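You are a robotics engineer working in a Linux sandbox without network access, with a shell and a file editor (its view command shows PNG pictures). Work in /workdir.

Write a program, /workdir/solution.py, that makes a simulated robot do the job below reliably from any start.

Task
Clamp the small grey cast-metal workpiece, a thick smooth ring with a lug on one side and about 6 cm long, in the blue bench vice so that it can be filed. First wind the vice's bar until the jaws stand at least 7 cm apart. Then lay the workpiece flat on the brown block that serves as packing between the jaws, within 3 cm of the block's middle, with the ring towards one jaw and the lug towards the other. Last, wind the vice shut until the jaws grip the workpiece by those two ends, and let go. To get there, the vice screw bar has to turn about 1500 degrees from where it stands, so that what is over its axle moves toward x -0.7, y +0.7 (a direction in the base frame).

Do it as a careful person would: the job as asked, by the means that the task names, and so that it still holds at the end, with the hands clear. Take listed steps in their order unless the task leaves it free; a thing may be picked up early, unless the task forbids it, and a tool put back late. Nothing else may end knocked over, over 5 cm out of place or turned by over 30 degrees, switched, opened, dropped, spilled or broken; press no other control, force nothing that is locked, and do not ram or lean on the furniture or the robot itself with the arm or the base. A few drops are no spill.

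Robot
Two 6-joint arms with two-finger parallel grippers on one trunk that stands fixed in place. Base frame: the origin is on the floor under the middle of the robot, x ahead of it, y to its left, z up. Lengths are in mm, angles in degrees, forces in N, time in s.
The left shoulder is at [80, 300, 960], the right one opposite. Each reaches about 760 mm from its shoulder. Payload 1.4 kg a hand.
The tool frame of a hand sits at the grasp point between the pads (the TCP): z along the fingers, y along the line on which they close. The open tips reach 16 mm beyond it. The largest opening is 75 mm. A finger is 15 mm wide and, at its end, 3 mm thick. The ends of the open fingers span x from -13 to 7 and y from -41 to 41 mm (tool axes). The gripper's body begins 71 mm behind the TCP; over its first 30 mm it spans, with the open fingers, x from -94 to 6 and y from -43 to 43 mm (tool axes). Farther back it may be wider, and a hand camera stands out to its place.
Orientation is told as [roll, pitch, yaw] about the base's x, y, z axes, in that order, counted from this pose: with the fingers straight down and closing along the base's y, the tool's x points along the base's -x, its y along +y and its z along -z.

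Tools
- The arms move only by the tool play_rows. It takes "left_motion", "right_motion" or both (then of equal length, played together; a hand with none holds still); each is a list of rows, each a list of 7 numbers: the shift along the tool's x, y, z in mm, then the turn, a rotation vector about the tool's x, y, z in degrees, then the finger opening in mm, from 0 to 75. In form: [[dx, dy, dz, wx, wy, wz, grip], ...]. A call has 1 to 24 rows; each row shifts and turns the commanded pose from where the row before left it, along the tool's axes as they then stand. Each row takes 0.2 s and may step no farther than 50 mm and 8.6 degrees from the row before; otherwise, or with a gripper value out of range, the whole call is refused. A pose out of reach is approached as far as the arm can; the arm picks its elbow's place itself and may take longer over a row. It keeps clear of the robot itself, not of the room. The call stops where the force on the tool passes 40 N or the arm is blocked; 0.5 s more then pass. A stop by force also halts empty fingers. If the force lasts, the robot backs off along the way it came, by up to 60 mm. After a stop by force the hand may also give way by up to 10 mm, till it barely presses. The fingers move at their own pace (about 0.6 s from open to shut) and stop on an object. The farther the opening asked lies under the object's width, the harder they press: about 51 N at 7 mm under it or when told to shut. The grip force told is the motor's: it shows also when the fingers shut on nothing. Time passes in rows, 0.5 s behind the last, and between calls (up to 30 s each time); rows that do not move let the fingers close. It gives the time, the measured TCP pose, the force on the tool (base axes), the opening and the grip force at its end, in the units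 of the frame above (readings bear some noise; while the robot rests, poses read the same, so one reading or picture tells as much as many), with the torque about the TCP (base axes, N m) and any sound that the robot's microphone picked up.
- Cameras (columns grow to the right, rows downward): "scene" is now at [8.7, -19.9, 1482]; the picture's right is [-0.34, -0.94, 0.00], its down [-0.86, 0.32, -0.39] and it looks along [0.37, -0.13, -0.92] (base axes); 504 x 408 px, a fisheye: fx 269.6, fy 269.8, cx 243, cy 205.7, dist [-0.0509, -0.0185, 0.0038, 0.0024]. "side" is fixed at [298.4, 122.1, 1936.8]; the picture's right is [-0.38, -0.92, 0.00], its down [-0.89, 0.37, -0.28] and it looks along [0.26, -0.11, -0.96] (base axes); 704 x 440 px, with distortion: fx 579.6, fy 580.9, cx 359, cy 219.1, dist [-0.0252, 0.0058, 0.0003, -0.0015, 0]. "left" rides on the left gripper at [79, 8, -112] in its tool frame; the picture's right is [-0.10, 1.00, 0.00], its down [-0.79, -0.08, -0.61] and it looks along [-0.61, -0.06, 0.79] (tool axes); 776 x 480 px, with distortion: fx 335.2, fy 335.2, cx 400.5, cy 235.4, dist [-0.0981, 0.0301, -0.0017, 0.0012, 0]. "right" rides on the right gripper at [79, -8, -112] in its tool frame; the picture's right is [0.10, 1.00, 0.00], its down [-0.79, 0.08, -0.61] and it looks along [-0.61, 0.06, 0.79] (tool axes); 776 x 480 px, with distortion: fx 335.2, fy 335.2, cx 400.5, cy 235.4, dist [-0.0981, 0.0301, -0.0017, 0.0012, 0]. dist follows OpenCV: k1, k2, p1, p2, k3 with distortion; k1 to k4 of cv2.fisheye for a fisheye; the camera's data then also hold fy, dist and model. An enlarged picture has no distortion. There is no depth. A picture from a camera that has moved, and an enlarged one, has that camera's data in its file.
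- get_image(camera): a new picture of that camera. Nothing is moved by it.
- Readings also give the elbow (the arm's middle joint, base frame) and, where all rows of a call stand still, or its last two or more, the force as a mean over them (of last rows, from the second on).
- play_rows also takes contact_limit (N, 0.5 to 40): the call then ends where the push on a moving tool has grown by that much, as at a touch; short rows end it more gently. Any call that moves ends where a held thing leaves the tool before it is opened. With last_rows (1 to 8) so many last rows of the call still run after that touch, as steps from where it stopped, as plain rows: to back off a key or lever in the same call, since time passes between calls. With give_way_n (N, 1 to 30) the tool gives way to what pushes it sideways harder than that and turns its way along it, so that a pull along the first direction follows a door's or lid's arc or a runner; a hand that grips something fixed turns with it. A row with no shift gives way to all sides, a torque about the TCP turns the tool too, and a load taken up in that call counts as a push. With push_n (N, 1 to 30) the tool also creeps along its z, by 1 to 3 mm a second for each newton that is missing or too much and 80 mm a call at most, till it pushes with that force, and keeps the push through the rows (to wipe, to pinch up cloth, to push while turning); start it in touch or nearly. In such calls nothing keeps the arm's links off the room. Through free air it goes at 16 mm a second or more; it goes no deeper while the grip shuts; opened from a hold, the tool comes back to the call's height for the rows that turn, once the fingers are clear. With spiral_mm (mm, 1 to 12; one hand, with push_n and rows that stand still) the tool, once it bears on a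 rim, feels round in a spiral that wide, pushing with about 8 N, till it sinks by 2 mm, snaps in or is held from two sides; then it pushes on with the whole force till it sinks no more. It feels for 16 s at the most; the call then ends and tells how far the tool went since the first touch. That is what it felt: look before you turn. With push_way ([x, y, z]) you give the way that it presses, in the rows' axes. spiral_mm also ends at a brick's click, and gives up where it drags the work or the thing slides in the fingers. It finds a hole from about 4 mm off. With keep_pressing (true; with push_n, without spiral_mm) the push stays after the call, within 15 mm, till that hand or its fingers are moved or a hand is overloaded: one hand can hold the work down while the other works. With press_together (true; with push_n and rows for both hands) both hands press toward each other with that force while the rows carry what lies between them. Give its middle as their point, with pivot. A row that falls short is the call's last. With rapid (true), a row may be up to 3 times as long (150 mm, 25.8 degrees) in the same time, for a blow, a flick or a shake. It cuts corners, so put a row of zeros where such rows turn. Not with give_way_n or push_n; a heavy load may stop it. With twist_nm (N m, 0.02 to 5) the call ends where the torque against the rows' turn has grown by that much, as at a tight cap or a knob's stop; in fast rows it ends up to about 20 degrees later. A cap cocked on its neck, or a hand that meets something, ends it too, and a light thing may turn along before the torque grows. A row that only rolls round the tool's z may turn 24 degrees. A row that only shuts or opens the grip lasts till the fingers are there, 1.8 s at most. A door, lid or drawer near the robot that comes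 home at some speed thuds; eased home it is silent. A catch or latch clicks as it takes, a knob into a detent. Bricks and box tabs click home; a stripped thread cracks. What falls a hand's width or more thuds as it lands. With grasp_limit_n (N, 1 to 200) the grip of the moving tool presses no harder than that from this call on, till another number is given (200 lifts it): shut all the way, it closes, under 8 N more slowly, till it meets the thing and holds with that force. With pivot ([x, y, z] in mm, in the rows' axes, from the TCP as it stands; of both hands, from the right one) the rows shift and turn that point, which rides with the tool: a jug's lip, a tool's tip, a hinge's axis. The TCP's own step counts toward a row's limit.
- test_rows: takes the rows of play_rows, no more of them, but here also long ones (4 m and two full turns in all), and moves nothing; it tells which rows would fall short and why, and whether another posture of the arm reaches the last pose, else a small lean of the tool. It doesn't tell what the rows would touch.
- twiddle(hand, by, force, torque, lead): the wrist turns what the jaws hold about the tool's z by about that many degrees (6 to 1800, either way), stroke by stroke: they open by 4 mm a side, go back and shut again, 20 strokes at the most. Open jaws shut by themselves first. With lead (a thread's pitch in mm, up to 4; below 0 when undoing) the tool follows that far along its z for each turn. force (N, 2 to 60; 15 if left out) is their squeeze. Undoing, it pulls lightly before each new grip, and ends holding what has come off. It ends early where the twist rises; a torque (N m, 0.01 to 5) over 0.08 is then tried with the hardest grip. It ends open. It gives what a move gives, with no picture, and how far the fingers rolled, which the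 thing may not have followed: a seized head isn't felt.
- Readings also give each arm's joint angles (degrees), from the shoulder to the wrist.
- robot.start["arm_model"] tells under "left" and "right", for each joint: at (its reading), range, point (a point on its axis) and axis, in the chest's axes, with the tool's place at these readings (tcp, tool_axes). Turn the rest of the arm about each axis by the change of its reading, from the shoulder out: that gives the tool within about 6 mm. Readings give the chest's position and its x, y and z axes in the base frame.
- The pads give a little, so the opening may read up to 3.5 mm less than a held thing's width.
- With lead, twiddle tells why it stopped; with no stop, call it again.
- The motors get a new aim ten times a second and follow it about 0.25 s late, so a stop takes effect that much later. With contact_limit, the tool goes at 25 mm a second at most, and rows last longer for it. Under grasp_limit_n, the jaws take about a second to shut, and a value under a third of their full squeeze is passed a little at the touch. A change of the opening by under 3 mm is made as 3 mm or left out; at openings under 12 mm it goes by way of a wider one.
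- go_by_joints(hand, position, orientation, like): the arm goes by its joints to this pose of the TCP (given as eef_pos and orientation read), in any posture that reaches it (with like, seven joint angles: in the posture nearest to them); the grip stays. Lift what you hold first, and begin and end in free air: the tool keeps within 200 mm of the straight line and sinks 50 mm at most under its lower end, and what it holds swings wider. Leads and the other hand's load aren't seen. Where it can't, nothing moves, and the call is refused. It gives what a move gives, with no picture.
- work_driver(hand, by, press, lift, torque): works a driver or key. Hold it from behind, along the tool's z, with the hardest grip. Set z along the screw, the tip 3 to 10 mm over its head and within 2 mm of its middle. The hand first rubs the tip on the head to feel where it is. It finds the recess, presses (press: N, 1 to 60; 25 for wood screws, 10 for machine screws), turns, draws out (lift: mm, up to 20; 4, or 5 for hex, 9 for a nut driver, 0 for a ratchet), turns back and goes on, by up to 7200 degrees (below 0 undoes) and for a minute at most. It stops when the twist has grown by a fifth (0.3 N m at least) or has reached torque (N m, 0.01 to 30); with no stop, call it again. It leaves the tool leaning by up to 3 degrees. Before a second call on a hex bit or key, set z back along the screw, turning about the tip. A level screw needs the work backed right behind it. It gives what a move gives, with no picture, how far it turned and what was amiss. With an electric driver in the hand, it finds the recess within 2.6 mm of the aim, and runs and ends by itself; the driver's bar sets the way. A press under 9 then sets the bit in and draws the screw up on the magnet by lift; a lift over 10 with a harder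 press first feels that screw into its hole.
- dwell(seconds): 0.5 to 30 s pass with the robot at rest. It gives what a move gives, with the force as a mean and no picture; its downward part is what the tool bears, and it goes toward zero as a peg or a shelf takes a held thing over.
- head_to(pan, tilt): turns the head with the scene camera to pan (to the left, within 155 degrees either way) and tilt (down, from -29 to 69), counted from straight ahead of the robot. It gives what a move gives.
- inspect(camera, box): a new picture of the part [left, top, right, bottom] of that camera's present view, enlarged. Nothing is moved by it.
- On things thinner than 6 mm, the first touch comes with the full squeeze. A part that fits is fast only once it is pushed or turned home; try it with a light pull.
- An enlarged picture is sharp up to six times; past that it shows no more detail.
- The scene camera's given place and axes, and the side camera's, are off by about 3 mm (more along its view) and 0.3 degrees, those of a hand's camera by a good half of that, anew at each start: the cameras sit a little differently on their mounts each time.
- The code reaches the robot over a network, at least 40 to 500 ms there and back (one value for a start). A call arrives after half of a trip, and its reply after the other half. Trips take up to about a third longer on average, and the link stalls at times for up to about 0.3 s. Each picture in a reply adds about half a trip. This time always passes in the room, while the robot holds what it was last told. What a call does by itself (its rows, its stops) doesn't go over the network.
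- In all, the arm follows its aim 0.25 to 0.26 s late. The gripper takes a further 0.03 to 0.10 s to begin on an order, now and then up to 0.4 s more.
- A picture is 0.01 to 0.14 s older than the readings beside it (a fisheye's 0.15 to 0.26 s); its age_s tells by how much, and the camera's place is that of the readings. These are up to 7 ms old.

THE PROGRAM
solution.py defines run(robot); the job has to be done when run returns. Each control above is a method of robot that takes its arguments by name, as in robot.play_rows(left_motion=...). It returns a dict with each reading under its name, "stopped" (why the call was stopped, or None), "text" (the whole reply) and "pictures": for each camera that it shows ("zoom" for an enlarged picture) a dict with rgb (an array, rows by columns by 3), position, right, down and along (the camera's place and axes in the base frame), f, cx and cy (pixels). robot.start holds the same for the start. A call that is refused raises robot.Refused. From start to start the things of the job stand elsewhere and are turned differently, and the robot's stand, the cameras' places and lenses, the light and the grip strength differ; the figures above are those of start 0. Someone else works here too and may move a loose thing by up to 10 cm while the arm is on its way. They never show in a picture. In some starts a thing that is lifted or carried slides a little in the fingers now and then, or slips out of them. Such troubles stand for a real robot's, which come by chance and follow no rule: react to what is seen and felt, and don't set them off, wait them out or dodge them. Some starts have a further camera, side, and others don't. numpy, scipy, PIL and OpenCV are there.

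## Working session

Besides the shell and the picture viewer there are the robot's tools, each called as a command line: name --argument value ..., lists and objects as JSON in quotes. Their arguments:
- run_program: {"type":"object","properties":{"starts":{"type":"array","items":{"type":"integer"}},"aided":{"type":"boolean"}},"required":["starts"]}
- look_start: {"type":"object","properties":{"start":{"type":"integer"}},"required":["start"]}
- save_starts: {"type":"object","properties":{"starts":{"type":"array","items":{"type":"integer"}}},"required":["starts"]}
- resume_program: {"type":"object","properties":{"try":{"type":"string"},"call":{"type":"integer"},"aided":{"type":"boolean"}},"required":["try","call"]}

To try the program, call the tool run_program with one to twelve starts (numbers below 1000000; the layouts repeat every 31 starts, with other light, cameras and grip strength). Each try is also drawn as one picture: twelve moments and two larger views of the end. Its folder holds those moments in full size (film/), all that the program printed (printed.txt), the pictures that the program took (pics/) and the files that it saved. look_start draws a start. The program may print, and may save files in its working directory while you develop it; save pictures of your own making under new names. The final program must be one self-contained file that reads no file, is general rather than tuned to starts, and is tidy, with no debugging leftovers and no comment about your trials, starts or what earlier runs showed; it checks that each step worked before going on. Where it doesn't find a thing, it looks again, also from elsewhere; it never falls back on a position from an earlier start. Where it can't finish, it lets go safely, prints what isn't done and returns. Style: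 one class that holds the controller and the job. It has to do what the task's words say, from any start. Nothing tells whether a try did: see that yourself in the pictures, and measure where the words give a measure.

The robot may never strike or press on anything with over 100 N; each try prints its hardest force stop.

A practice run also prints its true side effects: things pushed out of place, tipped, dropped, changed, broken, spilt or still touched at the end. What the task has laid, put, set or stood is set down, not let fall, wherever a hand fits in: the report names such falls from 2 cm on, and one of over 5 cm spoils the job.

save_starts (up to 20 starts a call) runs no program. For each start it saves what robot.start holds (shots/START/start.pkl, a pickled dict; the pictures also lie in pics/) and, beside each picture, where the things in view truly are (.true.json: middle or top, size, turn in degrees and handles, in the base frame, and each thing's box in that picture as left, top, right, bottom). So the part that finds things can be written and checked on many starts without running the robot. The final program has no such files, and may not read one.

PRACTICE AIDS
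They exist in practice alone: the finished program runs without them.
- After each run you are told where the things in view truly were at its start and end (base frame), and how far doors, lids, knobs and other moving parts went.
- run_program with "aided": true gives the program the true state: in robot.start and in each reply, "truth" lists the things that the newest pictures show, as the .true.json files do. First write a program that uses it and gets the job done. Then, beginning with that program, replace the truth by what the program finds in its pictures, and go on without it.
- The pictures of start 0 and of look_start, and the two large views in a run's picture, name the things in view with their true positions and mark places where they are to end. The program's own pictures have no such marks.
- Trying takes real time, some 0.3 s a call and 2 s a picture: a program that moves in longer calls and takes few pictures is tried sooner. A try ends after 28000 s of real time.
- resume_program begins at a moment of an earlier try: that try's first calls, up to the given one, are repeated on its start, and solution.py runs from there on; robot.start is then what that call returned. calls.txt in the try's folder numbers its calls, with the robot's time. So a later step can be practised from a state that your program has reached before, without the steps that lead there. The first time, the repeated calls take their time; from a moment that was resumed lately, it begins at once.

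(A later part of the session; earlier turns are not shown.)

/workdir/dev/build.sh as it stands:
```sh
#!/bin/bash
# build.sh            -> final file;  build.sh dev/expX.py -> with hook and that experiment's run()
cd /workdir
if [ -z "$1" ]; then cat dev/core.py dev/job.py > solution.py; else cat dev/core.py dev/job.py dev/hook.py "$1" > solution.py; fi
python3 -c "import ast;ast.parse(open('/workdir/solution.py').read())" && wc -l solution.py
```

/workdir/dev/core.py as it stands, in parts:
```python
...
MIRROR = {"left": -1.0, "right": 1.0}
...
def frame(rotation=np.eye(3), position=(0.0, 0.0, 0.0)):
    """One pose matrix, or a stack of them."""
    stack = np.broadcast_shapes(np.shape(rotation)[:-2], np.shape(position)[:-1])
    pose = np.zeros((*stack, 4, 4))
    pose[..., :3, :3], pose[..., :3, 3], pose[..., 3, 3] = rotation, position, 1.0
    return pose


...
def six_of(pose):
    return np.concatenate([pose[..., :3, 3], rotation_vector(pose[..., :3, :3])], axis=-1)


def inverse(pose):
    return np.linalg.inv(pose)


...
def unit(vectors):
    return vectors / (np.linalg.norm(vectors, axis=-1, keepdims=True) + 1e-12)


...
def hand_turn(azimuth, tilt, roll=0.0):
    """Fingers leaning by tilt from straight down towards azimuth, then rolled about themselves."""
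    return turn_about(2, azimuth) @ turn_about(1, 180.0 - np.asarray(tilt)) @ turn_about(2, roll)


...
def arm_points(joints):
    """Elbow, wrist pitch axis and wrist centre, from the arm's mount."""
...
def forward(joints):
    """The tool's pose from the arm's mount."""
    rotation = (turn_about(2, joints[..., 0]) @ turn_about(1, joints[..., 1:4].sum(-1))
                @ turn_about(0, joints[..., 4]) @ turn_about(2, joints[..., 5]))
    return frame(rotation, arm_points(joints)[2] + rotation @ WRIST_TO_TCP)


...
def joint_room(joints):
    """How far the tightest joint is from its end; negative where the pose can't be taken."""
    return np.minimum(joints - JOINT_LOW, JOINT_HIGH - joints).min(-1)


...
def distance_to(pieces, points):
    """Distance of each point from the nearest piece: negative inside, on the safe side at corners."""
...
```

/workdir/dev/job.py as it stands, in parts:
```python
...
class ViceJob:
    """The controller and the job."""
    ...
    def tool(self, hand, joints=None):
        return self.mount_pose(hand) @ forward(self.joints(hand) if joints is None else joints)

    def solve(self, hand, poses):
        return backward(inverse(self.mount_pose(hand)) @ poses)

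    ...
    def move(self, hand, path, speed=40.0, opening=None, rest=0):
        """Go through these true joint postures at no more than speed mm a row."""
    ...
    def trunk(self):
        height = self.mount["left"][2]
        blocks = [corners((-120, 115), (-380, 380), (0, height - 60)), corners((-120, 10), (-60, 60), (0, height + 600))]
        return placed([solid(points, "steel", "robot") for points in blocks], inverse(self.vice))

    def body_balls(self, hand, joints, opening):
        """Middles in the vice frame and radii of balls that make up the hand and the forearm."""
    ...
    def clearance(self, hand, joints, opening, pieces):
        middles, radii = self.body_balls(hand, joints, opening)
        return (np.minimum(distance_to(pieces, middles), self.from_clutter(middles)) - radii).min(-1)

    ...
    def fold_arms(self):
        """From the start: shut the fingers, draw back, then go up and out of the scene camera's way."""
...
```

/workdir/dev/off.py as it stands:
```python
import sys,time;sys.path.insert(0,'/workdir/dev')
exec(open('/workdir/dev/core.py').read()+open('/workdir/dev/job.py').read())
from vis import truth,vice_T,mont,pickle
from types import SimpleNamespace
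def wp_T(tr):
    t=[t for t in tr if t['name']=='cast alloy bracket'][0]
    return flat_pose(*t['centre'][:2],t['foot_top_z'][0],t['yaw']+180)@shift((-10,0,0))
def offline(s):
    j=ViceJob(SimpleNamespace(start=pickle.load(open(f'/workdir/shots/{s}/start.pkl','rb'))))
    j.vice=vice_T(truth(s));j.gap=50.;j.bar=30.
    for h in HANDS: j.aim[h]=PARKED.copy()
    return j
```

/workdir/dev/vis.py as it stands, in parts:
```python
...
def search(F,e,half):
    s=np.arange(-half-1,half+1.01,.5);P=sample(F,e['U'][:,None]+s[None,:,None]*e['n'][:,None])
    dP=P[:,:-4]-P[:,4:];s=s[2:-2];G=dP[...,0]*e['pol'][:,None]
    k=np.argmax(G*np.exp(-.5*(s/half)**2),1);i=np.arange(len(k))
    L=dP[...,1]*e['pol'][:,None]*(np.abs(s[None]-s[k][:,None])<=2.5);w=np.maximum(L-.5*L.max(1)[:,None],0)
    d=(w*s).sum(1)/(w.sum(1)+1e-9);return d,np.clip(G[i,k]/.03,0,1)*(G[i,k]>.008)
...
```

```bash
cd /workdir/runs && grep -v "hand fit" 019_start14/trace.txt | awk -F'[# ]' '{n=$2+0} n>=86 && n<=122 || n>=205 && n<=272' | cut -c1-190 | head -70; grep plan_crank 019_start14/trace.txt 019_start20/trace.txt
```

```text
#88 t=174 sight_vice: left, [-0. , 0.3, -0. , -0.8, -0.2, -0.9, -8.1, -0.3, 2.6]
#90 t=176 sight_vice: left, [ 0. , 0.3, 0.1, -0.6, -0.4, -1.1, -9. , -0.9, 3.7]
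#92 t=180 approach: [ 0.4, 16. , 9.1, -0.3, -0.2, -0.1], push, [ 5.4, 0.9, -5.9], true, [-28.7, -0. , 92. , 180. , 18. , 0. ]
#94 t=184 push_bar: by -73 ff -0.00 felt 0.24 finger 79 bar 242 gap 77.1 R 96 x 0.0, [4484.3, 74.7], [ 7. , 0.7, -2.4]
#95 t=185 push_bar: by -40 ff -0.00 felt 0.14 finger 49 bar 212 gap 76.6 R 97 x 0.4, [4484.3, 74.7], [ 5.6, 0.9, -1.1]
#96 t=187 push_bar: by -40 ff -0.00 felt 0.10 finger 27 bar 190 gap 76.2 R 98 x -0.6, [4484.3, 74.7], [ 7.1, 0.1, -2. ]
#97 t=189 push_bar: by -100 ff -0.00 felt -0.08 finger -33 bar 130 gap 75.2 R 50 x -0.4, [4484.3, 74.7], [ 5. , -0.1, -2.8]
#98 t=192 push_bar: by -100 ff -0.04 felt -0.38 finger -46 bar 117 gap 75.0 R 42 x -0.7, [4484.3, 74.7], [ 9.1, -1.5, -11.4]
#99 t=194 push_bar: by 0 ff 0.00 felt -0.02 finger -14 bar 117 gap 75.0 R 64 x -0.8, [4484.3, 74.7], [ 3.8, 0.4, -2.7]
#100 t=195 push_bar: by 21 ff 0.00 felt 0.04 finger 26 bar 117 gap 75.0 R 89 x -0.7, [4484.3, 74.7], [ 5.4, -0.1, -1.1]
#103 t=201 measure_vice: 77.3, 73.5, [4484.3, 74.7]
#106 t=208 sight_vice: left, [ 0. , 0.4, -0. , -1.1, -0.4, -1. , -8.2, -1.9, 3.3]
#108 t=211 sight_vice: left, [ 0.1, 0.3, 0.4, -1.1, -0.2, -0.8, -8.1, -1.9, 4.7]
#110 t=215 approach: [ 0.3, 17.5, 10.5, 0.1, -0.2, -0.7], push, [ 14.1, 1.2, -11.8], true, [-28.7, -0. , 92. , 180. , 18. , 0. ]
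#112 t=219 push_bar: by -73 ff -0.00 felt 0.58 finger 74 bar 237 gap 77.0 R 132 x -1.2, [4484.3, 74.7], [21.1, 1.5, -4.1]
#113 t=221 push_bar: by -40 ff -0.00 felt 0.29 finger 50 bar 213 gap 76.6 R 134 x -2.0, [4484.3, 74.7], [20. , 0.7, -2.2]
#114 t=223 push_bar: by -40 ff -0.00 felt 0.22 finger 37 bar 200 gap 76.4 R 130 x -2.8, [4484.3, 74.7], [19.2, -0. , -2.8]
#115 t=225 push_bar: by -100 ff -0.00 felt 0.03 finger 9 bar 172 gap 75.9 R 70 x -2.8, [4484.3, 74.7], [13.7, -0.4, -5. ]
#116 t=227 push_bar: by 0 ff 0.00 felt 0.20 finger 35 bar 172 gap 75.9 R 125 x -1.8, [4484.3, 74.7], [15.2, 0.3, -2.3]
#117 t=228 push_bar: by 23 ff 0.00 felt 0.28 finger 57 bar 172 gap 75.9 R 141 x -0.6, [4484.3, 74.7], [20.6, 1. , -1.8]
#120 t=235 measure_vice: 77.3, 73.5, [4484.3, 74.7]
#205 t=411 push_bar: by 0 ff 0.00 felt 2.77 finger -521 bar -358 gap 67.1 R 78 x -113.2, [4484.3, 74.7], [107.8, -50.4, -36.8]
#206 t=412 push_bar: by 36 ff 0.00 felt 2.32 finger -522 bar -359 gap 67.1 R 78 x -113.4, [4484.3, 74.7], [ 93. , -41. , -28.8]
#210 t=416 measure_vice: 77.2, 73.5, [4484.3, 74.7]
#213 t=420 sight_vice: left, [ 0.2, -0.9, 0.6, -0.4, -0.5, -0.8, -10.5, -4.6, 1.8]
#215 t=422 sight_vice: left, [ 0.2, -0.9, 0.6, -0.4, -0.5, -0.8, -10.5, -4.6, 1.8]
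#217 t=432 approach: [ 77.5, -65.7, 98.6, 10.3, 1.7, -13.2], push, [-16.8, 42.1, 29.9], true, [-28.7, -0. , 92. , 180. , 18. , 0. ]
#219 t=438 push_bar: by -73 ff -0.00 felt 2.89 finger 222 bar 254 gap 77.2 R 185 x -65.4, [4453.9, 74.2], [-18.4, 27.8, 54.1]
#220 t=439 push_bar: by 0 ff 0.00 felt 1.81 finger 220 bar 254 gap 77.2 R 191 x -69.1, [4453.9, 74.2], [ 7.9, 15.6, 33.5]
#221 t=441 push_bar: by -28 ff 0.00 felt 2.13 finger 214 bar 254 gap 77.2 R 189 x -65.0, [4453.9, 74.2], [12.5, 9.4, 33.7]
#225 t=445 measure_vice: 76.7, 43.5, [4453.9, 74.2]
#228 t=448 sight_vice: left, [ 0.2, -0.9, 0.6, -0.4, -0.5, -0.8, -10.5, -4.6, 1.8]
#230 t=450 sight_vice: left, [ 0.2, -0.9, 0.6, -0.4, -0.5, -0.8, -10.5, -4.6, 1.8]
#237 t=474 measure_vice: 76.7, 43.5, [4453.9, 74.2]
#240 t=481 sight_vice: left, [ 0.4, -0.7, 0.6, -0.5, -0.1, -0.8, -9.7, -4.7, 0.2]
#242 t=483 sight_vice: left, [ 0.4, -0.7, 0.9, -0.3, -0. , -1. , -9.7, -4.6, 1.1]
#244 t=486 approach: [-0. , 0.2, -2.9, 0.2, 0.1, -0.1], push, [ 4.2, -6. , 0.1], true, [-29.2, -0. , 92. , 180. , 18. , 0. ]
#246 t=490 push_bar: by -73 ff -0.00 felt -0.11 finger 66 bar 224 gap 76.7 R 73 x -9.5, [4453.9, 74.2], [ 5.6, -5.2, -0.7]
#247 t=492 push_bar: by -40 ff -0.05 felt -0.38 finger 39 bar 202 gap 76.4 R 71 x -7.8, [4437.4, 74.0], [ 6.3, -7.1, -0.2]
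#248 t=493 push_bar: by -40 ff -0.22 felt -0.47 finger 2 bar 165 gap 75.8 R 70 x -6.8, [4400.5, 73.3], [ 4.1, -6.6, 0.8]
#249 t=496 push_bar: by -100 ff -0.34 felt -0.08 finger -105 bar 58 gap 74.0 R 60 x -2.1, [4289.6, 71.5], [ 1.7, -4.5, -2.7]
#250 t=498 push_bar: by -100 ff -0.21 felt 0.11 finger -215 bar -52 gap 72.1 R 69 x -7.1, [4183.0, 69.7], [ 5.7, -1.5, -0.6]
#251 t=501 push_bar: by -100 ff -0.05 felt -0.25 finger -297 bar -134 gap 70.8 R 64 x -12.1, [4103.5, 68.4], [ 6.4, -5.4, 1.5]
#252 t=503 push_bar: by -100 ff -0.15 felt -0.37 finger -391 bar -228 gap 69.2 R 63 x -7.5, [4005.0, 66.8], [ 4.4, -6.6, -0.4]
#253 t=506 push_bar: by -100 ff -0.26 felt -0.00 finger -495 bar -332 gap 67.5 R 52 x -2.4, [3896.7, 64.9], [ 3.6, -3.5, -3.5]
#254 t=508 push_bar: by -100 ff -0.13 felt 0.05 finger -599 bar -436 gap 65.7 R 66 x -9.3, [3801.2, 63.4], [ 5.1, -1.4, -0.1]
#255 t=510 push_bar: by -100 ff -0.04 felt -0.36 finger -676 bar -513 gap 64.5 R 61 x -11.9, [3723.8, 62.1], [ 8.7, -7.9, 0.4]
#256 t=512 push_bar: by -40 ff -0.20 felt -0.50 finger -713 bar -550 gap 63.8 R 71 x -8.3, [3685.7, 61.4], [ 5.8, -6.9, 1.4]
#257 t=514 push_bar: by -40 ff -0.35 felt -0.41 finger -754 bar -591 gap 63.2 R 71 x -6.0, [3643.8, 60.7], [ 2.5, -7. , 0.2]
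#258 t=515 push_bar: by -40 ff -0.38 felt -0.16 finger -802 bar -639 gap 62.4 R 64 x -4.8, [3597.4, 60.0], [ 1. , -4.9, -1.9]
#259 t=517 push_bar: by -40 ff -0.27 felt -0.04 finger -846 bar -683 gap 61.6 R 58 x -3.0, [3546.7, 59.1], [ 2.7, -3.1, -3.1]
#260 t=519 push_bar: by -40 ff -0.15 felt -0.26 finger -856 bar -693 gap 61.4 R 54 x -4.2, [3537.2, 59.0], [-2.3, 4.5, -2.2]
#261 t=521 push_bar: by -40 ff -0.20 felt -0.36 finger -862 bar -699 gap 61.4 R 52 x -6.4, [3534.4, 58.9], [-2.2, 6.9, -2.5]
#262 t=522 push_bar: by -40 ff -0.28 felt -0.46 finger -865 bar -702 gap 61.3 R 51 x -7.0, [3533.7, 58.9], [-2. , 8.9, -3. ]
#263 t=524 push_bar: by -40 ff -0.37 felt -0.51 finger -867 bar -704 gap 61.3 R 50 x -7.2, [3532.5, 58.9], [-1.8, 11. , -1.8]
#264 t=526 push_bar: by -40 ff -0.42 felt -0.60 finger -868 bar -705 gap 61.3 R 50 x -7.8, [3532.1, 58.9], [-1.9, 12.7, -2.4]
#265 t=528 push_bar: by 0 ff 0.00 felt 0.05 finger -860 bar -705 gap 61.3 R 52 x -5.2, [3532.1, 58.9], [ 0.7, -1.9, -0.8]
#266 t=530 push_bar: by 32 ff 0.00 felt 0.13 finger -841 bar -705 gap 61.3 R 55 x 0.8, [3532.1, 58.9], [-1.9, -3.5, 0.6]
#269 t=537 measure_vice: 61.4, 22.5, [3532.1, 58.9]
#272 t=544 sight_vice: left, [ 0.4, -0.6, 0.7, -0.8, -0.1, -1.2, -8.8, -5.8, 1.2]
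019_start14/trace.txt:#10 t=16 plan_crank: left, [ 9.3, -3.4, -1.7], [ 3.4, 9.4, -0. ]
019_start20/trace.txt:#10 t=14 plan_crank: left, [ 9.3, -3.4, -1.7], [ 3.4, 9.4, -0. ]
```

View /workdir/runs/019_start14/film.png

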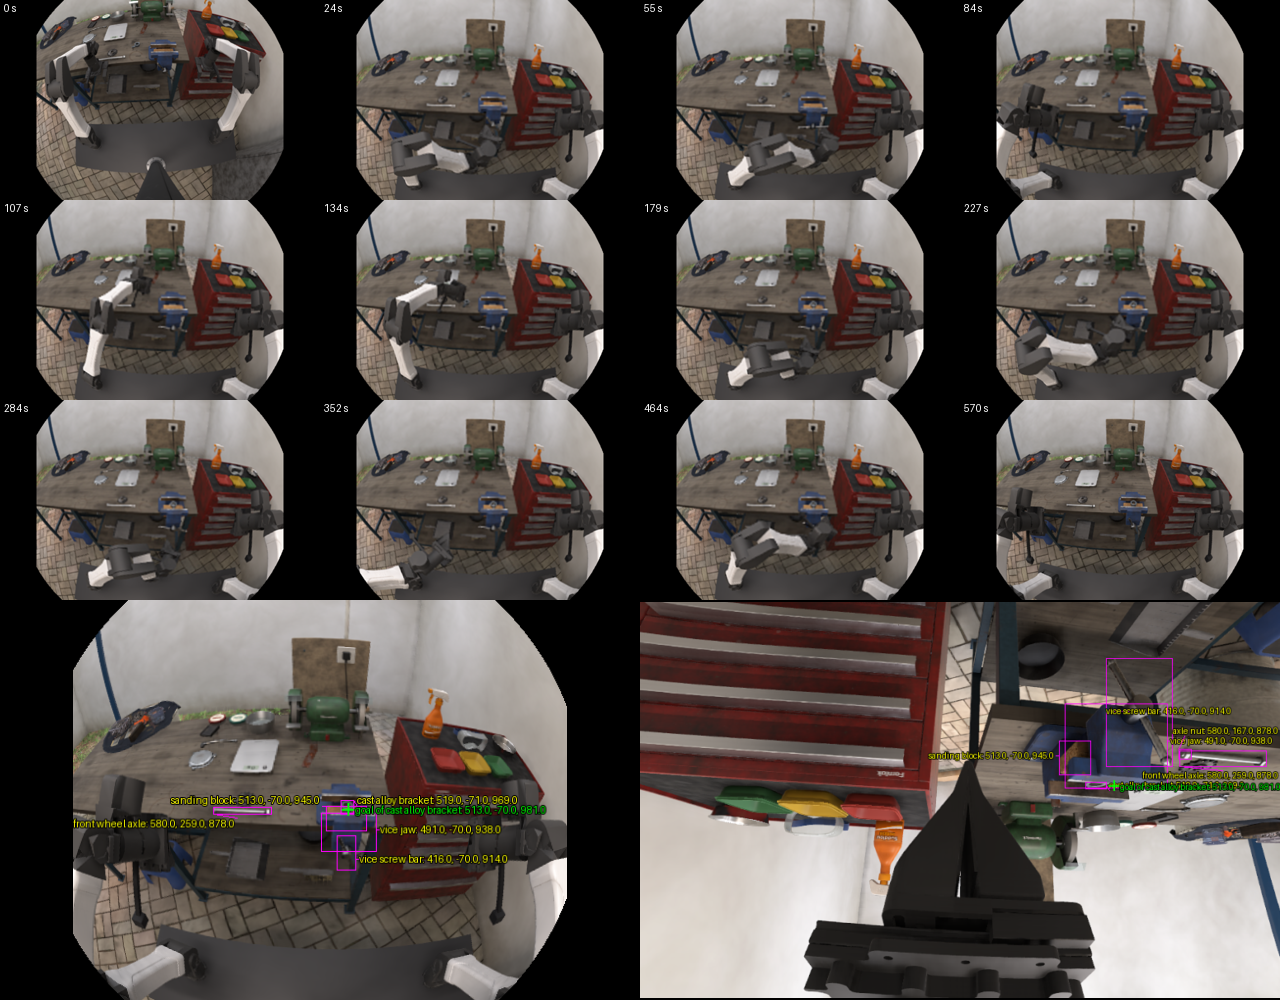

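```bash
cd /workdir/dev && cat > t_txt.py <<'E'
from off import *
np.set_printoptions(precision=1,suppress=True,linewidth=200)
L=pickle.load(open(f'../runs/{sys.argv[1]}/log.pkl','rb'))
lo,hi=int(sys.argv[2]),int(sys.argv[3]);h=sys.argv[4] if len(sys.argv)>4 else 'left'
for e,nx in zip(L,L[1:]):
    if lo<=e['n']<=hi and e['name']=='play_rows':
        r=e['reply'];a=np.array(r[h+'_joint angles'])[[0,1,3,4,5,6]]-(0,0,0,0,90,0)
        a=a*(MIRROR[h],1,1,1,MIRROR[h],MIRROR[h])
        print(e['n'],len(e['kwargs'].get(h+'_motion',[])),'rows aim',nx['state']['aim'][h],'read',a,'F',r[h+'_ft_force'])
        t=r['text'].split('\n');print('    ',[x for x in t if not x.startswith(('left_','right_','time_s','chest','head'))][:3])
E
python3 t_txt.py 019_start14 86 97 | cut -c1-420; echo; python3 t_txt.py 019_start20 111 120 | cut -c1-420
```

```text
86 2 rows aim [  0.3 -30.1 104.7  70.9   0.5   1.3] read [  1.1 -30.3 104.7  70.5   0.8   1.8] F [0.7, -1.1, 1.3]
     ["left joints allow a turn about the tool's z of: [130.0, -130.0]"]
87 17 rows aim [-67.1  20.2 135.5 -50.6 -46.   80.6] read [-67.2  19.2 136.3 -50.  -46.   80.3] F [-1.7, 2.8, 2.9]
     ["left joints allow a turn about the tool's z of: [30.0, -200.0]"]
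89 3 rows aim [-67.   42.6 135.8 -73.2 -46.   80.3] read [-66.9  42.2 136.2 -74.  -45.7  80.6] F [-1.1, 0.6, 3.5]
     ["left joints allow a turn about the tool's z of: [0.0, -180.0]"]
91 4 rows aim [-68.3  47.5 129.1 -70.7 -47.5  79.6] read [-67.1  44.  134.  -73.8 -45.9  80.5] F [-1.0, 1.7, 2.4]
     ["left hand out of reach, approached as far as the arm can: row 3 (row 3: the arm would meet the robot's body; short by 7.0 mm and 0.0 degrees)", "left joints allow a turn about the tool's z of: [0.0, -180.0]"]
92 3 rows aim [-69.4  50.6 124.5 -68.2 -48.6  79.1] read [-67.2  44.3 133.9 -73.8 -46.   80.5] F [-1.0, 1.9, 1.8]
     ["left hand out of reach, approached as far as the arm can: row 1 (row 1: the arm would meet the robot's body; short by 6.0 mm and 0.0 degrees)", "left joints allow a turn about the tool's z of: [0.0, -180.0]"]
93 4 rows aim [-63.2  52.4 119.7 -67.  -42.6  81.5] read [-61.1  46.1 128.8 -72.2 -40.2  82.4] F [-1.2, 1.8, 2.7]
     ["left joints allow a turn about the tool's z of: [20.0, -200.0]"]
94 5 rows aim [-58.2  31.6 137.  -65.7 -37.4  83.2] read [-55.2  24.9 143.6 -67.2 -34.1  83.8] F [1.9, -3.5, -4.2]
     ["left joints allow a turn about the tool's z of: [30.0, -200.0]"]
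95 3 rows aim [-60.1  23.6 130.6 -50.9 -39.2  82.7] read [-57.   16.3 137.5 -51.2 -35.6  83.8] F [0.9, 0.0, -3.6]
     ["left joints allow a turn about the tool's z of: [30.0, -200.0]"]
96 3 rows aim [-62.3  25.4 123.  -44.7 -41.3  82.1] read [-59.7  16.7 130.2 -45.3 -38.3  83.2] F [-1.1, 4.4, 0.8]
     ["left joints allow a turn about the tool's z of: [30.0, -200.0]"]
97 6 rows aim [-66.3  42.5 105.7 -43.5 -45.3  80.7] read [-64.5  34.1 115.  -45.5 -43.   81.9] F [-2.6, 6.4, 3.1]
     ["left joints allow a turn about the tool's z of: [30.0, -200.0]"]

111 2 rows aim [  0.8 -29.4 102.8  73.9   0.1   0.3] read [-70.7  49.7  72.5 -14.1 -49.5  78.1] F [1.7, -3.9, -1.1]
     ["left joints allow a turn about the tool's z of: [40.0, 0.0]"]
112 18 rows aim [-63.6  39.5 101.6 -35.  -42.9  80.8] read [-70.7  49.7  72.5 -14.1 -49.5  78.1] F [2.0, -3.7, -0.4]
     ['left hand out of reach, approached as far as the arm can: row 1 (row 1: the arm would meet the other arm; short by 26.0 mm and 8.0 degrees)', "left joints allow a turn about the tool's z of: [40.0, 0.0]"]
114 3 rows aim [-63.6  55.  101.5 -50.  -42.7  81. ] read [-71.1  59.1  77.9 -28.  -50.1  77.9] F [-3.5, 7.6, 2.1]
     ["left joints allow a turn about the tool's z of: [40.0, -190.0]"]
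116 13 rows aim [-52.4  51.8 120.7 -68.1 -32.2  84.4] read [-62.8  50.6 105.6 -48.7 -42.2  80.9] F [1.0, -2.5, -2.2]
     ["left joints allow a turn about the tool's z of: [30.0, -200.0]"]
117 2 rows aim [-52.2  50.2 121.7 -68.2 -32.2  84.5] read [-62.8  49.  106.5 -49.  -42.2  80.9] F [2.1, -4.1, -2.7]
     ["left joints allow a turn about the tool's z of: [30.0, -200.0]"]
118 4 rows aim [-47.2  52.9 113.8 -63.4 -27.3  85.6] read [-57.7  50.7 100.5 -47.5 -37.5  82.5] F [-2.7, 4.0, 1.9]
     ["left joints allow a turn about the tool's z of: [30.0, -200.0]"]
119 9 rows aim [-58.6  43.1  95.2 -32.4 -38.4  82.4] read [-63.9  54.9  70.6  -1.6 -53.7  77.7] F [-6.7, 22.5, -7.0]
     ["left joints allow a turn about the tool's z of: [30.0, -200.0]"]
120 6 rows aim [-64.2  57.1  66.7   4.8 -57.7  76.9] read [-64.2  57.1  66.7   4.8 -57.7  76.9] F [-1.1, 2.4, -1.2]
     ['left hand out of reach, approached as far as the arm can: row 2 (row 2: the arm would meet the other arm; short by 7.0 mm and 1.0 degrees)', "left joints allow a turn about the tool's z of: [40.0, -200.0]", 'stops so far: 1, the hardest at 40 N']
```

```bash
cd /workdir/dev && python3 t_txt.py 019_start20 98 110 | cut -c1-330 | grep -v "^ *\[\"left joints"; python3 - <<'E'
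from off import *
import glob,re
np.set_printoptions(precision=1,suppress=True,linewidth=200)
for f in sorted(glob.glob('../runs/01[5-9]*/log.pkl')):
    L=pickle.load(open(f,'rb'))
    ev=[e for e in L if 'short by' in e['reply'].get('text','')]
    if ev:
        e=ev[0];print(f,len(ev),e['n'],re.findall(r'\((row.*?)\)',e['reply']['text']),e['reply']['left_joint angles'],e['reply']['right_joint angles'])
print(L[-3]['reply'].keys())
E
```

```text
98 3 rows aim [-59.8  42.9  89.7 -33.6 -38.   82.9] read [-59.9  44.1  91.1 -28.4 -38.8  81.9] F [-4.7, 7.5, -1.4]
99 3 rows aim [-62.4  50.4  76.  -24.3 -38.2  81.8] read [-62.1  49.9  77.5 -22.5 -39.7  81.8] F [-4.9, 10.6, -1.3]
100 3 rows aim [-64.   62.1  62.3 -17.5 -40.2  80.6] read [-63.8  60.9  62.9 -17.7 -42.1  80.7] F [-4.1, 7.2, 3.8]
101 3 rows aim [-64.   70.3  57.6 -18.2 -41.9  80.1] read [-64.1  68.2  57.6 -19.4 -42.8  80.6] F [0.4, 0.1, 2.1]
102 3 rows aim [-62.9  72.   63.7 -25.3 -42.9  80.2] read [-63.6  69.9  62.5 -28.6 -42.7  80.9] F [-1.3, -2.9, 4.4]
103 3 rows aim [-61.2  70.5  72.3 -32.  -43.2  80.6] read [-62.8  68.7  70.  -37.8 -39.4  81.8] F [3.9, -12.3, 1.2]
104 4 rows aim [-59.6  69.2  77.8 -34.7 -44.3  80.6] read [-62.   67.   74.6 -41.1 -35.6  81.6] F [6.5, -17.9, 1.8]
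105 4 rows aim [-58.2  69.1  80.3 -34.6 -46.2  80.5] read [-61.6  66.5  76.4 -42.3 -34.6  81.7] F [2.3, -16.6, 5.0]
106 5 rows aim [-63.1  70.4  66.  -30.4 -42.5  81. ] read [-63.   69.5  67.  -31.4 -41.5  81.2] F [-1.2, 2.8, 0.3]
107 2 rows aim [-64.1  70.   57.3 -21.1 -43.4  80.7] read [-63.9  69.9  58.3 -21.6 -43.1  81. ] F [-0.5, 2.2, -0.8]
108 4 rows aim [-68.3  65.8  67.  -25.5 -47.5  79.2] read [-68.2  66.6  66.7 -24.9 -47.1  79.3] F [3.8, -8.4, -3.1]
109 20 rows aim [  0.8 -29.4 102.8  73.9   0.1   0.3] read [-70.7  49.7  72.5 -14.1 -49.5  78.1] F [3.6, -9.4, -1.8]
     ['left hand out of reach, approached as far as the arm can: row 3 (row 3: the arm would meet the other arm; short by 14.0 mm and 0.0 degrees)', "left joints allow a turn about the tool's z of: [40.0, 0.0]"]
../runs/018_start21/log.pkl 1 130 ["row 3: the arm would meet the robot's body; short by 7.0 mm and 0.0 degrees"] [68.3, 49.0, 0.0, 119.9, -61.3, 136.0, -77.9] [-0.1, -30.1, 0.0, 105.1, 70.4, 88.5, 2.7]
../runs/019_start14/log.pkl 42 91 ["row 3: the arm would meet the robot's body; short by 7.0 mm and 0.0 degrees"] [67.1, 44.0, 0.0, 134.0, -73.8, 135.9, -80.5] [0.0, -29.8, 0.0, 105.0, 70.2, 90.4, 0.2]
../runs/019_start20/log.pkl 3 109 ['row 3: the arm would meet the other arm; short by 14.0 mm and 0.0 degrees'] [70.7, 49.7, 0.0, 72.5, -14.1, 139.5, -78.1] [-0.4, -29.2, 0.0, 105.2, 71.9, 90.6, -1.4]
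../runs/019_start22/log.pkl 2 84 ["row 4: the arm would meet the robot's body; short by 8.0 mm and 0.0 degrees"] [71.0, 48.5, 0.0, 119.1, -61.9, 140.7, -79.5] [0.2, -29.8, 0.0, 104.9, 70.1, 89.9, -0.2]
dict_keys(['stopped', 'text', 'time_s', 'left_eef_pos', 'left_orientation', 'left_ft_force', 'left_torque', 'left_finger_gap', 'left_finger_force', 'left_joint angles', 'left_elbow', 'right_eef_pos', 'right_orientation', 'right_ft_force', 'right_torque', 'right_finger_gap', 'right_finger_force', 'right_joint angles', 'right_elbow', "left joints allow a turn about the tool's z of", 'chest position', 'chest axes', 'head pan, tilt', 'truth', 'pictures'])
```

```bash
cd /workdir/dev && cat > exp8.py <<'E'


def run(robot):
    j = ViceJob(robot)
    j.fold_arms()
    hand = "left"
    rng = np.random.default_rng(1)
    out = []
    # a central posture in free air
    mid = np.array([-35.0, 10.0, 110.0, -20.0, -20.0, 40.0])
    j.move(hand, mid)
    while len(out) < 110:
        rotation = hand_turn(rng.uniform(-35, 35), rng.uniform(60, 105), rng.uniform(-90, 90))
        end = np.array([rng.uniform(260, 330), rng.uniform(-200, 330), rng.uniform(830, 930)])
        way = unit(np.array([-1.0, 0.0, -rng.uniform(0, 1.5)]))
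        poses = np.array([frame(rotation, end - way * back) for back in np.linspace(170, 0, 18)])
        joints = j.solve(hand, poses)
        ok = np.cumprod(joint_room(joints) > 2) > 0
        if ok.sum() < 12:
            continue
        joints = np.vstack([np.linspace(j.aim[hand], joints[0], 7), joints[1:][ok[1:]]])
        poses = forward(joints)
        rows = [[*step.tolist(), 0.0] for step in six_of(inverse(poses[:-1]) @ poses[1:])]
        try:
            text = robot.test_rows(left_motion=rows)["text"]
        except robot.Refused as refusal:
            text = "refused " + str(refusal)
        out.append((joints, text))
    pickle.dump(out, open("probe.pkl", "wb"))
    for _, text in out[:4]:
        print(text[:300])
E
./build.sh dev/exp8.py
```

```text
1628 solution.py
```

run_program --starts '[17]' --aided true

```text
start 17: the program ran to its end; ended at 58 s after 115 calls; force stops 0; side effects: none; picture: runs/020_start17/film.png
truly, at the start (base frame, mm): vice screw bar middle [633.0, -103.0, 914.0], turned to 3000.0 degrees (shut 0.0, open 200.0); cast alloy bracket middle [755.0, 211.0, 877.0], turned -7.0 degrees; sanding block middle [701.0, -34.0, 945.0], turned -45.0 degrees; front wheel axle middle [510.0, 240.0, 878.0], turned 45.0 degrees; greasy drive sprocket middle [552.0, 283.0, 873.0], turned -45.0 degrees; axle nut middle [575.0, 175.0, 878.0], turned 45.0 degrees; kitchen scale tare button middle [692.0, 360.0, 887.0], slid to -0.0 (shut 0.0, open 2.0); kitchen scale middle [714.0, 460.0, 877.0], turned -45.0 degrees; round engine cover middle [536.0, 627.0, 877.0], turned -25.0 degrees; vice jaw middle [686.0, -50.0, 938.0], slid to 50.0 (shut 0.0, open 80.0)
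truly, at the end (base frame, mm): vice screw bar middle [633.0, -103.0, 914.0], turned to 3000.0 degrees (shut 0.0, open 200.0); cast alloy bracket middle [755.0, 211.0, 877.0], turned -7.0 degrees; sanding block middle [701.0, -34.0, 945.0], turned -45.0 degrees; axle nut middle [575.0, 175.0, 878.0], turned 45.0 degrees; vice jaw middle [686.0, -50.0, 938.0], slid to 50.0 (shut 0.0, open 80.0); front wheel axle middle [510.0, 240.0, 878.0], turned 45.0 degrees; greasy drive sprocket middle [552.0, 283.0, 873.0], turned -45.0 degrees; kitchen scale tare button middle [692.0, 360.0, 887.0], slid to -0.0 (shut 0.0, open 2.0)
truly, parts that move: vice screw bar turns from 0 (shut) to 200 (open) degrees: 3000 at the start, 3000 to 3000 on the way, 3000 at the end; kitchen scale tare button slides from 0 (shut) to 2 (open) mm: -0 at the start, -0 to -0 on the way, -0 at the end; vice jaw slides from 0 (shut) to 80 (open) mm: 50 at the start, 50 to 50 on the way, 50 at the end
left hand would fall short: row 20, 21, 22, 23 (row 20: the arm would meet the robot's body; short by 13.0 mm and 0.0 degrees; no clear posture reaches the last pose from here; it does with the tool turned by [5.0, 28.0, -11.0] degrees about the base axes)
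every row is in reach
every row is in reach
every row is in reach
```

```bash
cd /workdir/dev && cat > t_probe.py <<'E'
from off import *
import re
np.set_printoptions(precision=0,suppress=True,linewidth=200)
P=pickle.load(open('../runs/020_start17/probe.pkl','rb'))
j=offline(17);j.vice=np.eye(4)
B=[];F=[]
for joints,text in P:
    m=re.search(r'\(row (\d+): (.*?); short by ([\d.]+)',text)
    if m:
        k=int(m[1]);short=float(m[3])
        step=np.linalg.norm((forward(joints[k])-forward(joints[k-1]))[:3,3])
        q=joints[k]+(joints[k-1]-joints[k])*min(short/step,1)
        if 'body' in m[2] and k>6:B.append(q)
        else: print(text[:150])
        F+=list(joints[6:k])
    else: F+=list(joints[6:])
B+=[np.array(q) for q in ([-67.1,44.3,133.9,-73.8,-46,80.5],[-68.3,49,119.9,-61.3,-46,78],[-71,48.5,119.1,-61.9,-50.7,79.5])]
B=np.array(B);F=np.array(F);print(len(B),len(F))
pickle.dump((B,F),open('probe.pkl','wb'))
for q in B:
    mid,rad=j.body_balls('left',q,0.0);d=distance_to(j.trunk(),mid)-rad;k=d.argmin()
    print(round(float(d[k])),k-len(d),mid[k],rad[k],'pitch',arm_points(q)[1]+j.mount['left'],'centre',arm_points(q)[2]+j.mount['left'],'tcp',j.tool('left',q)[:3,3])
print(np.sort(j.clearance('left',F,0.0,j.trunk()))[:30])
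E
OMP_NUM_THREADS=1 python3 t_probe.py
```

```text
43 1704
-7 -12 [168. -15. 932.] 60.0 pitch [145.  52. 954.] centre [168. -15. 932.] tcp [315. -92. 886.]
17 -6 [145. -13. 875.] 13.0 pitch [ 147.  117. 1022.] centre [175.  56. 990.] tcp [290. -34. 899.]
23 -2 [180.  14. 953.] 42.0 pitch [191. -11. 896.] centre [220. -79. 900.] tcp [ 360. -176.  873.]
31 -2 [188. -33. 939.] 42.0 pitch [201. -67. 887.] centre [ 227. -137.  890.] tcp [ 390. -190.  872.]
34 -12 [142.  95. 994.] 60.0 pitch [ 115.  162. 1014.] centre [141.  95. 994.] tcp [303. 105. 936.]
12 -12 [182.  92. 972.] 60.0 pitch [ 174.  105. 1045.] centre [182.  91. 972.] tcp [306. 129. 859.]
0 -12 [171.  16. 960.] 60.0 pitch [ 161.   42. 1029.] centre [171.  16. 960.] tcp [313.  27. 864.]
26 -12 [ 157. -158.  986.] 60.0 pitch [ 146. -106. 1037.] centre [ 157. -158.  986.] tcp [ 311. -147.  909.]
-14 -12 [149.  83. 946.] 60.0 pitch [121. 150. 962.] centre [148.  83. 946.] tcp [305.  23. 908.]
-17 -12 [ 158. -213.  908.] 60.0 pitch [ 156. -201.  981.] centre [ 158. -213.  908.] tcp [ 313. -145.  877.]
23 -12 [173. 225. 983.] 60.0 pitch [ 130.  253. 1036.] centre [173. 224. 983.] tcp [297. 273. 874.]
-5 -1 [152. -63. 904.] 42.0 pitch [152. -63. 904.] centre [ 169. -134.  916.] tcp [ 332. -186.  895.]
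7 -1 [164. 149. 942.] 42.0 pitch [164. 149. 942.] centre [204.  91. 920.] tcp [321. -10. 844.]
17 -12 [ 192. -160.  937.] 60.0 pitch [ 199. -186. 1006.] centre [ 192. -160.  937.] tcp [322. -87. 851.]
24 -1 [166. 221. 966.] 42.0 pitch [166. 221. 966.] centre [219. 182. 932.] tcp [322.  74. 846.]
35 -12 [210. 120. 975.] 60.0 pitch [ 190.  143. 1042.] centre [209. 119. 975.] tcp [321. 217. 888.]
-4 -12 [171. -49. 904.] 60.0 pitch [182. -82. 969.] centre [171. -49. 904.] tcp [290.  63. 852.]
13 -12 [188. 135. 954.] 60.0 pitch [ 161.  170. 1013.] centre [188. 135. 954.] tcp [312. 225. 875.]
-10 -12 [ 165. -108.  928.] 60.0 pitch [ 172. -139.  995.] centre [ 164. -108.  928.] tcp [299. -16. 874.]
19 -12 [194.  89. 955.] 60.0 pitch [158. 144. 990.] centre [193.  89. 955.] tcp [323.  32. 857.]
12 -12 [138. -42. 972.] 60.0 pitch [ 128.   -1. 1032.] centre [137. -42. 972.] tcp [290.  -3. 903.]
20 -12 [184. -38. 980.] 60.0 pitch [ 162.   22. 1017.] centre [184. -38. 980.] tcp [320. -94. 891.]
46 -12 [ 176.  178. 1006.] 60.0 pitch [ 152.  203. 1071.] centre [ 176.  177. 1006.] tcp [298. 239. 901.]
19 -12 [173.  15. 979.] 60.0 pitch [ 148.   78. 1010.] centre [173.  15. 979.] tcp [316. -30. 895.]
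-1 -12 [ 137. -154.  959.] 60.0 pitch [ 139. -169. 1031.] centre [ 136. -154.  959.] tcp [291. -92. 916.]
30 -12 [174.  37. 990.] 60.0 pitch [ 173.   39. 1064.] centre [174.  37. 990.] tcp [302.  72. 880.]
-4 -1 [153.  83. 927.] 42.0 pitch [153.  83. 927.] centre [181.  17. 911.] tcp [321. -67. 856.]
-38 -12 [137. 115. 912.] 60.0 pitch [118. 160. 968.] centre [137. 115. 912.] tcp [298. 119. 852.]
42 -12 [ 166. -129. 1002.] 60.0 pitch [ 152.  -74. 1050.] centre [ 165. -128. 1002.] tcp [ 284. -172.  885.]
16 -12 [191. 159. 931.] 60.0 pitch [161. 191. 990.] centre [191. 158. 931.] tcp [308. 252. 847.]
19 -12 [188. -59. 979.] 60.0 pitch [ 168.   -3. 1023.] centre [188. -59. 979.] tcp [321. -95. 876.]
18 -2 [175.  27. 957.] 42.0 pitch [184.   4. 899.] centre [212. -63. 884.] tcp [361.  23. 870.]
-15 -12 [ 160. -119.  943.] 60.0 pitch [148. -70. 997.] centre [ 160. -119.  943.] tcp [314. -90. 871.]
-39 -12 [136.  62. 892.] 60.0 pitch [123. 102. 953.] centre [136.  62. 892.] tcp [288. 135. 860.]
24 -12 [ 170. -139.  984.] 60.0 pitch [ 153.  -73. 1014.] centre [ 169. -139.  984.] tcp [ 312. -192.  904.]
35 -6 [163. -46. 876.] 13.0 pitch [ 131.   72. 1020.] centre [ 153.    2. 1004.] tcp [293. -74. 941.]
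-29 -12 [ 146. -164.  889.] 60.0 pitch [133. -95. 913.] centre [ 146. -164.  889.] tcp [ 312. -132.  857.]
-42 -12 [132. -59. 918.] 60.0 pitch [119.   7. 950.] centre [132. -59. 918.] tcp [299. -85. 887.]
-27 -12 [147. 149. 933.] 60.0 pitch [128. 180. 998.] centre [146. 148. 933.] tcp [276. 229. 854.]
-14 -12 [ 161. -189.  925.] 60.0 pitch [ 146. -120.  904.] centre [ 160. -189.  925.] tcp [ 330. -161.  938.]
9 -1 [166.  50. 906.] 42.0 pitch [166.  50. 906.] centre [194. -16. 888.] tcp [363. -32. 860.]
20 -2 [171.  23. 962.] 42.0 pitch [180.  -2. 904.] centre [206. -68. 882.] tcp [374. -85. 848.]
10 -1 [167. -11. 909.] 42.0 pitch [167. -11. 909.] centre [190. -78. 889.] tcp [360. -91. 861.]
[-40. -39. -37. -35. -34. -33. -30. -30. -29. -28. -27. -26. -26. -25. -25. -24. -23. -22. -21. -21. -20. -19. -19. -18. -18. -17. -17. -15. -15. -14.]
```

```bash
cd /workdir/dev && cat > t_probe2.py <<'E'
from off import *
np.set_printoptions(precision=0,suppress=True,linewidth=200)
B,F=pickle.load(open('probe.pkl','rb'))
j=offline(17);j.vice=np.eye(4)
mb,rad=j.body_balls('left',B,0.0);mf,_=j.body_balls('left',F,0.0)
def dist(m,xf,zt,zb):
    dx=m[...,0]-xf;dz=np.maximum(m[...,2]-zt,zb-m[...,2])
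    return np.where((dx>0)&(dz>0),np.hypot(dx,dz),np.maximum(dx,dz))
res=[]
for r12 in (30,40,50,60):
  for rc in (13,22,32):
   for ra in (34,42,50):
    r=rad.copy();r[-12]=r12;r[-6]=rc;r[-5:]=ra
    for xf in range(100,175,5):
      for zt in range(860,950,10):
        for zb in (0,800,850,880):
          if zb>=zt: continue
          db=(dist(mb,xf,zt,zb)-r).min(1);df=(dist(mf[::3],xf,zt,zb)-r).min(1)
          res.append((np.abs(db).mean()+5*np.maximum(-df,0).mean(),r12,rc,ra,xf,zt,zb))
res.sort();print(np.array(res[:6]))
_,r12,rc,ra,xf,zt,zb=res[0];r=rad.copy();r[-12]=r12;r[-6]=rc;r[-5:]=ra
d=dist(mb,xf,zt,zb)-r
print(d.min(1));print(d.argmin(1)-d.shape[1]);print(np.sort((dist(mf,xf,zt,zb)-r).min(1))[:30])
E
OMP_NUM_THREADS=1 timeout 550 python3 t_probe2.py
```

```text
[[  3.  40.  13.  42. 165. 860.   0.]
 [  3.  40.  13.  42. 165. 860. 800.]
 [  3.  30.  13.  42. 165. 860.   0.]
 [  3.  30.  13.  42. 165. 860. 800.]
 [  3.  30.  13.  42. 170. 860.   0.]
 [  3.  30.  13.  42. 170. 860. 800.]]
[ -2.   2.   3.   3.  -3.   4.   4.  -1.   2.   0.   4.   2.  -0.   1.   4.   2.   5.   0.  -2.   1.   5.  -1.   2.   2.   2.   1.   3.   5.   3.  -2.   3.   2.   3.  -8.   3.   3. -11.   2.  -1.
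   2.   0.   5.  -2.]
[ -6  -6  -1  -1  -6  -6  -6  -6  -6  -6  -6  -1  -6  -6  -6  -6 -12  -6  -6  -6  -6  -6  -6  -6  -6  -6  -6  -9  -6  -6  -6  -1  -6 -12  -6  -6 -12  -7  -6  -1 -12  -1 -12]
[-8. -8. -3. -2. -2. -2. -1. -0. -0. -0.  0.  1.  1.  1.  2.  2.  2.  2.  2.  2.  2.  3.  3.  3.  3.  3.  3.  3.  3.  4.]
```

```bash
cd /workdir/dev && sed -i 's/for r12 in (30,40,50,60)/for r12 in (34,40,46)/; s/for rc in (13,22,32)/for rc in (13,18,24)/; s/for ra in (34,42,50)/for ra in (38,42,48,54)/; s/range(100,175,5)/range(150,190,4)/; s/range(860,950,10)/range(840,880,4)/; s/(0,800,850,880)/(0,)/' t_probe2.py && OMP_NUM_THREADS=1 timeout 550 python3 t_probe2.py
```

```text
[[  2.  34.  18.  48. 162. 856.   0.]
 [  2.  40.  18.  48. 162. 856.   0.]
 [  2.  40.  24.  54. 158. 852.   0.]
 [  2.  46.  18.  48. 162. 856.   0.]
 [  2.  34.  24.  54. 158. 852.   0.]
 [  3.  34.  13.  42. 166. 860.   0.]]
[-3.  1.  2.  2. -4.  2.  2. -2.  2. -1.  2.  0. -2. -1.  4.  2. 15. -0. -3. -1.  4. -3.  2. -0.  1. -1.  1.  4.  3. -2.  1.  1.  1. -1.  1.  2. -1.  1. -2.  0.  2.  4.  5.]
[ -6  -6  -1  -1  -6  -6  -6  -6  -6  -6  -6  -1  -6  -6  -6  -6 -12  -6  -6  -6  -6  -6  -6  -6  -6  -6  -6  -6  -6  -6  -6  -1  -6 -13  -6  -6 -12  -6  -6  -1  -1  -1  -1]
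[-3. -3. -2. -2. -1. -1. -1. -1. -0.  0.  0.  1.  1.  1.  1.  1.  1.  2.  2.  2.  2.  2.  2.  2.  2.  2.  2.  2.  3.  3.]
```

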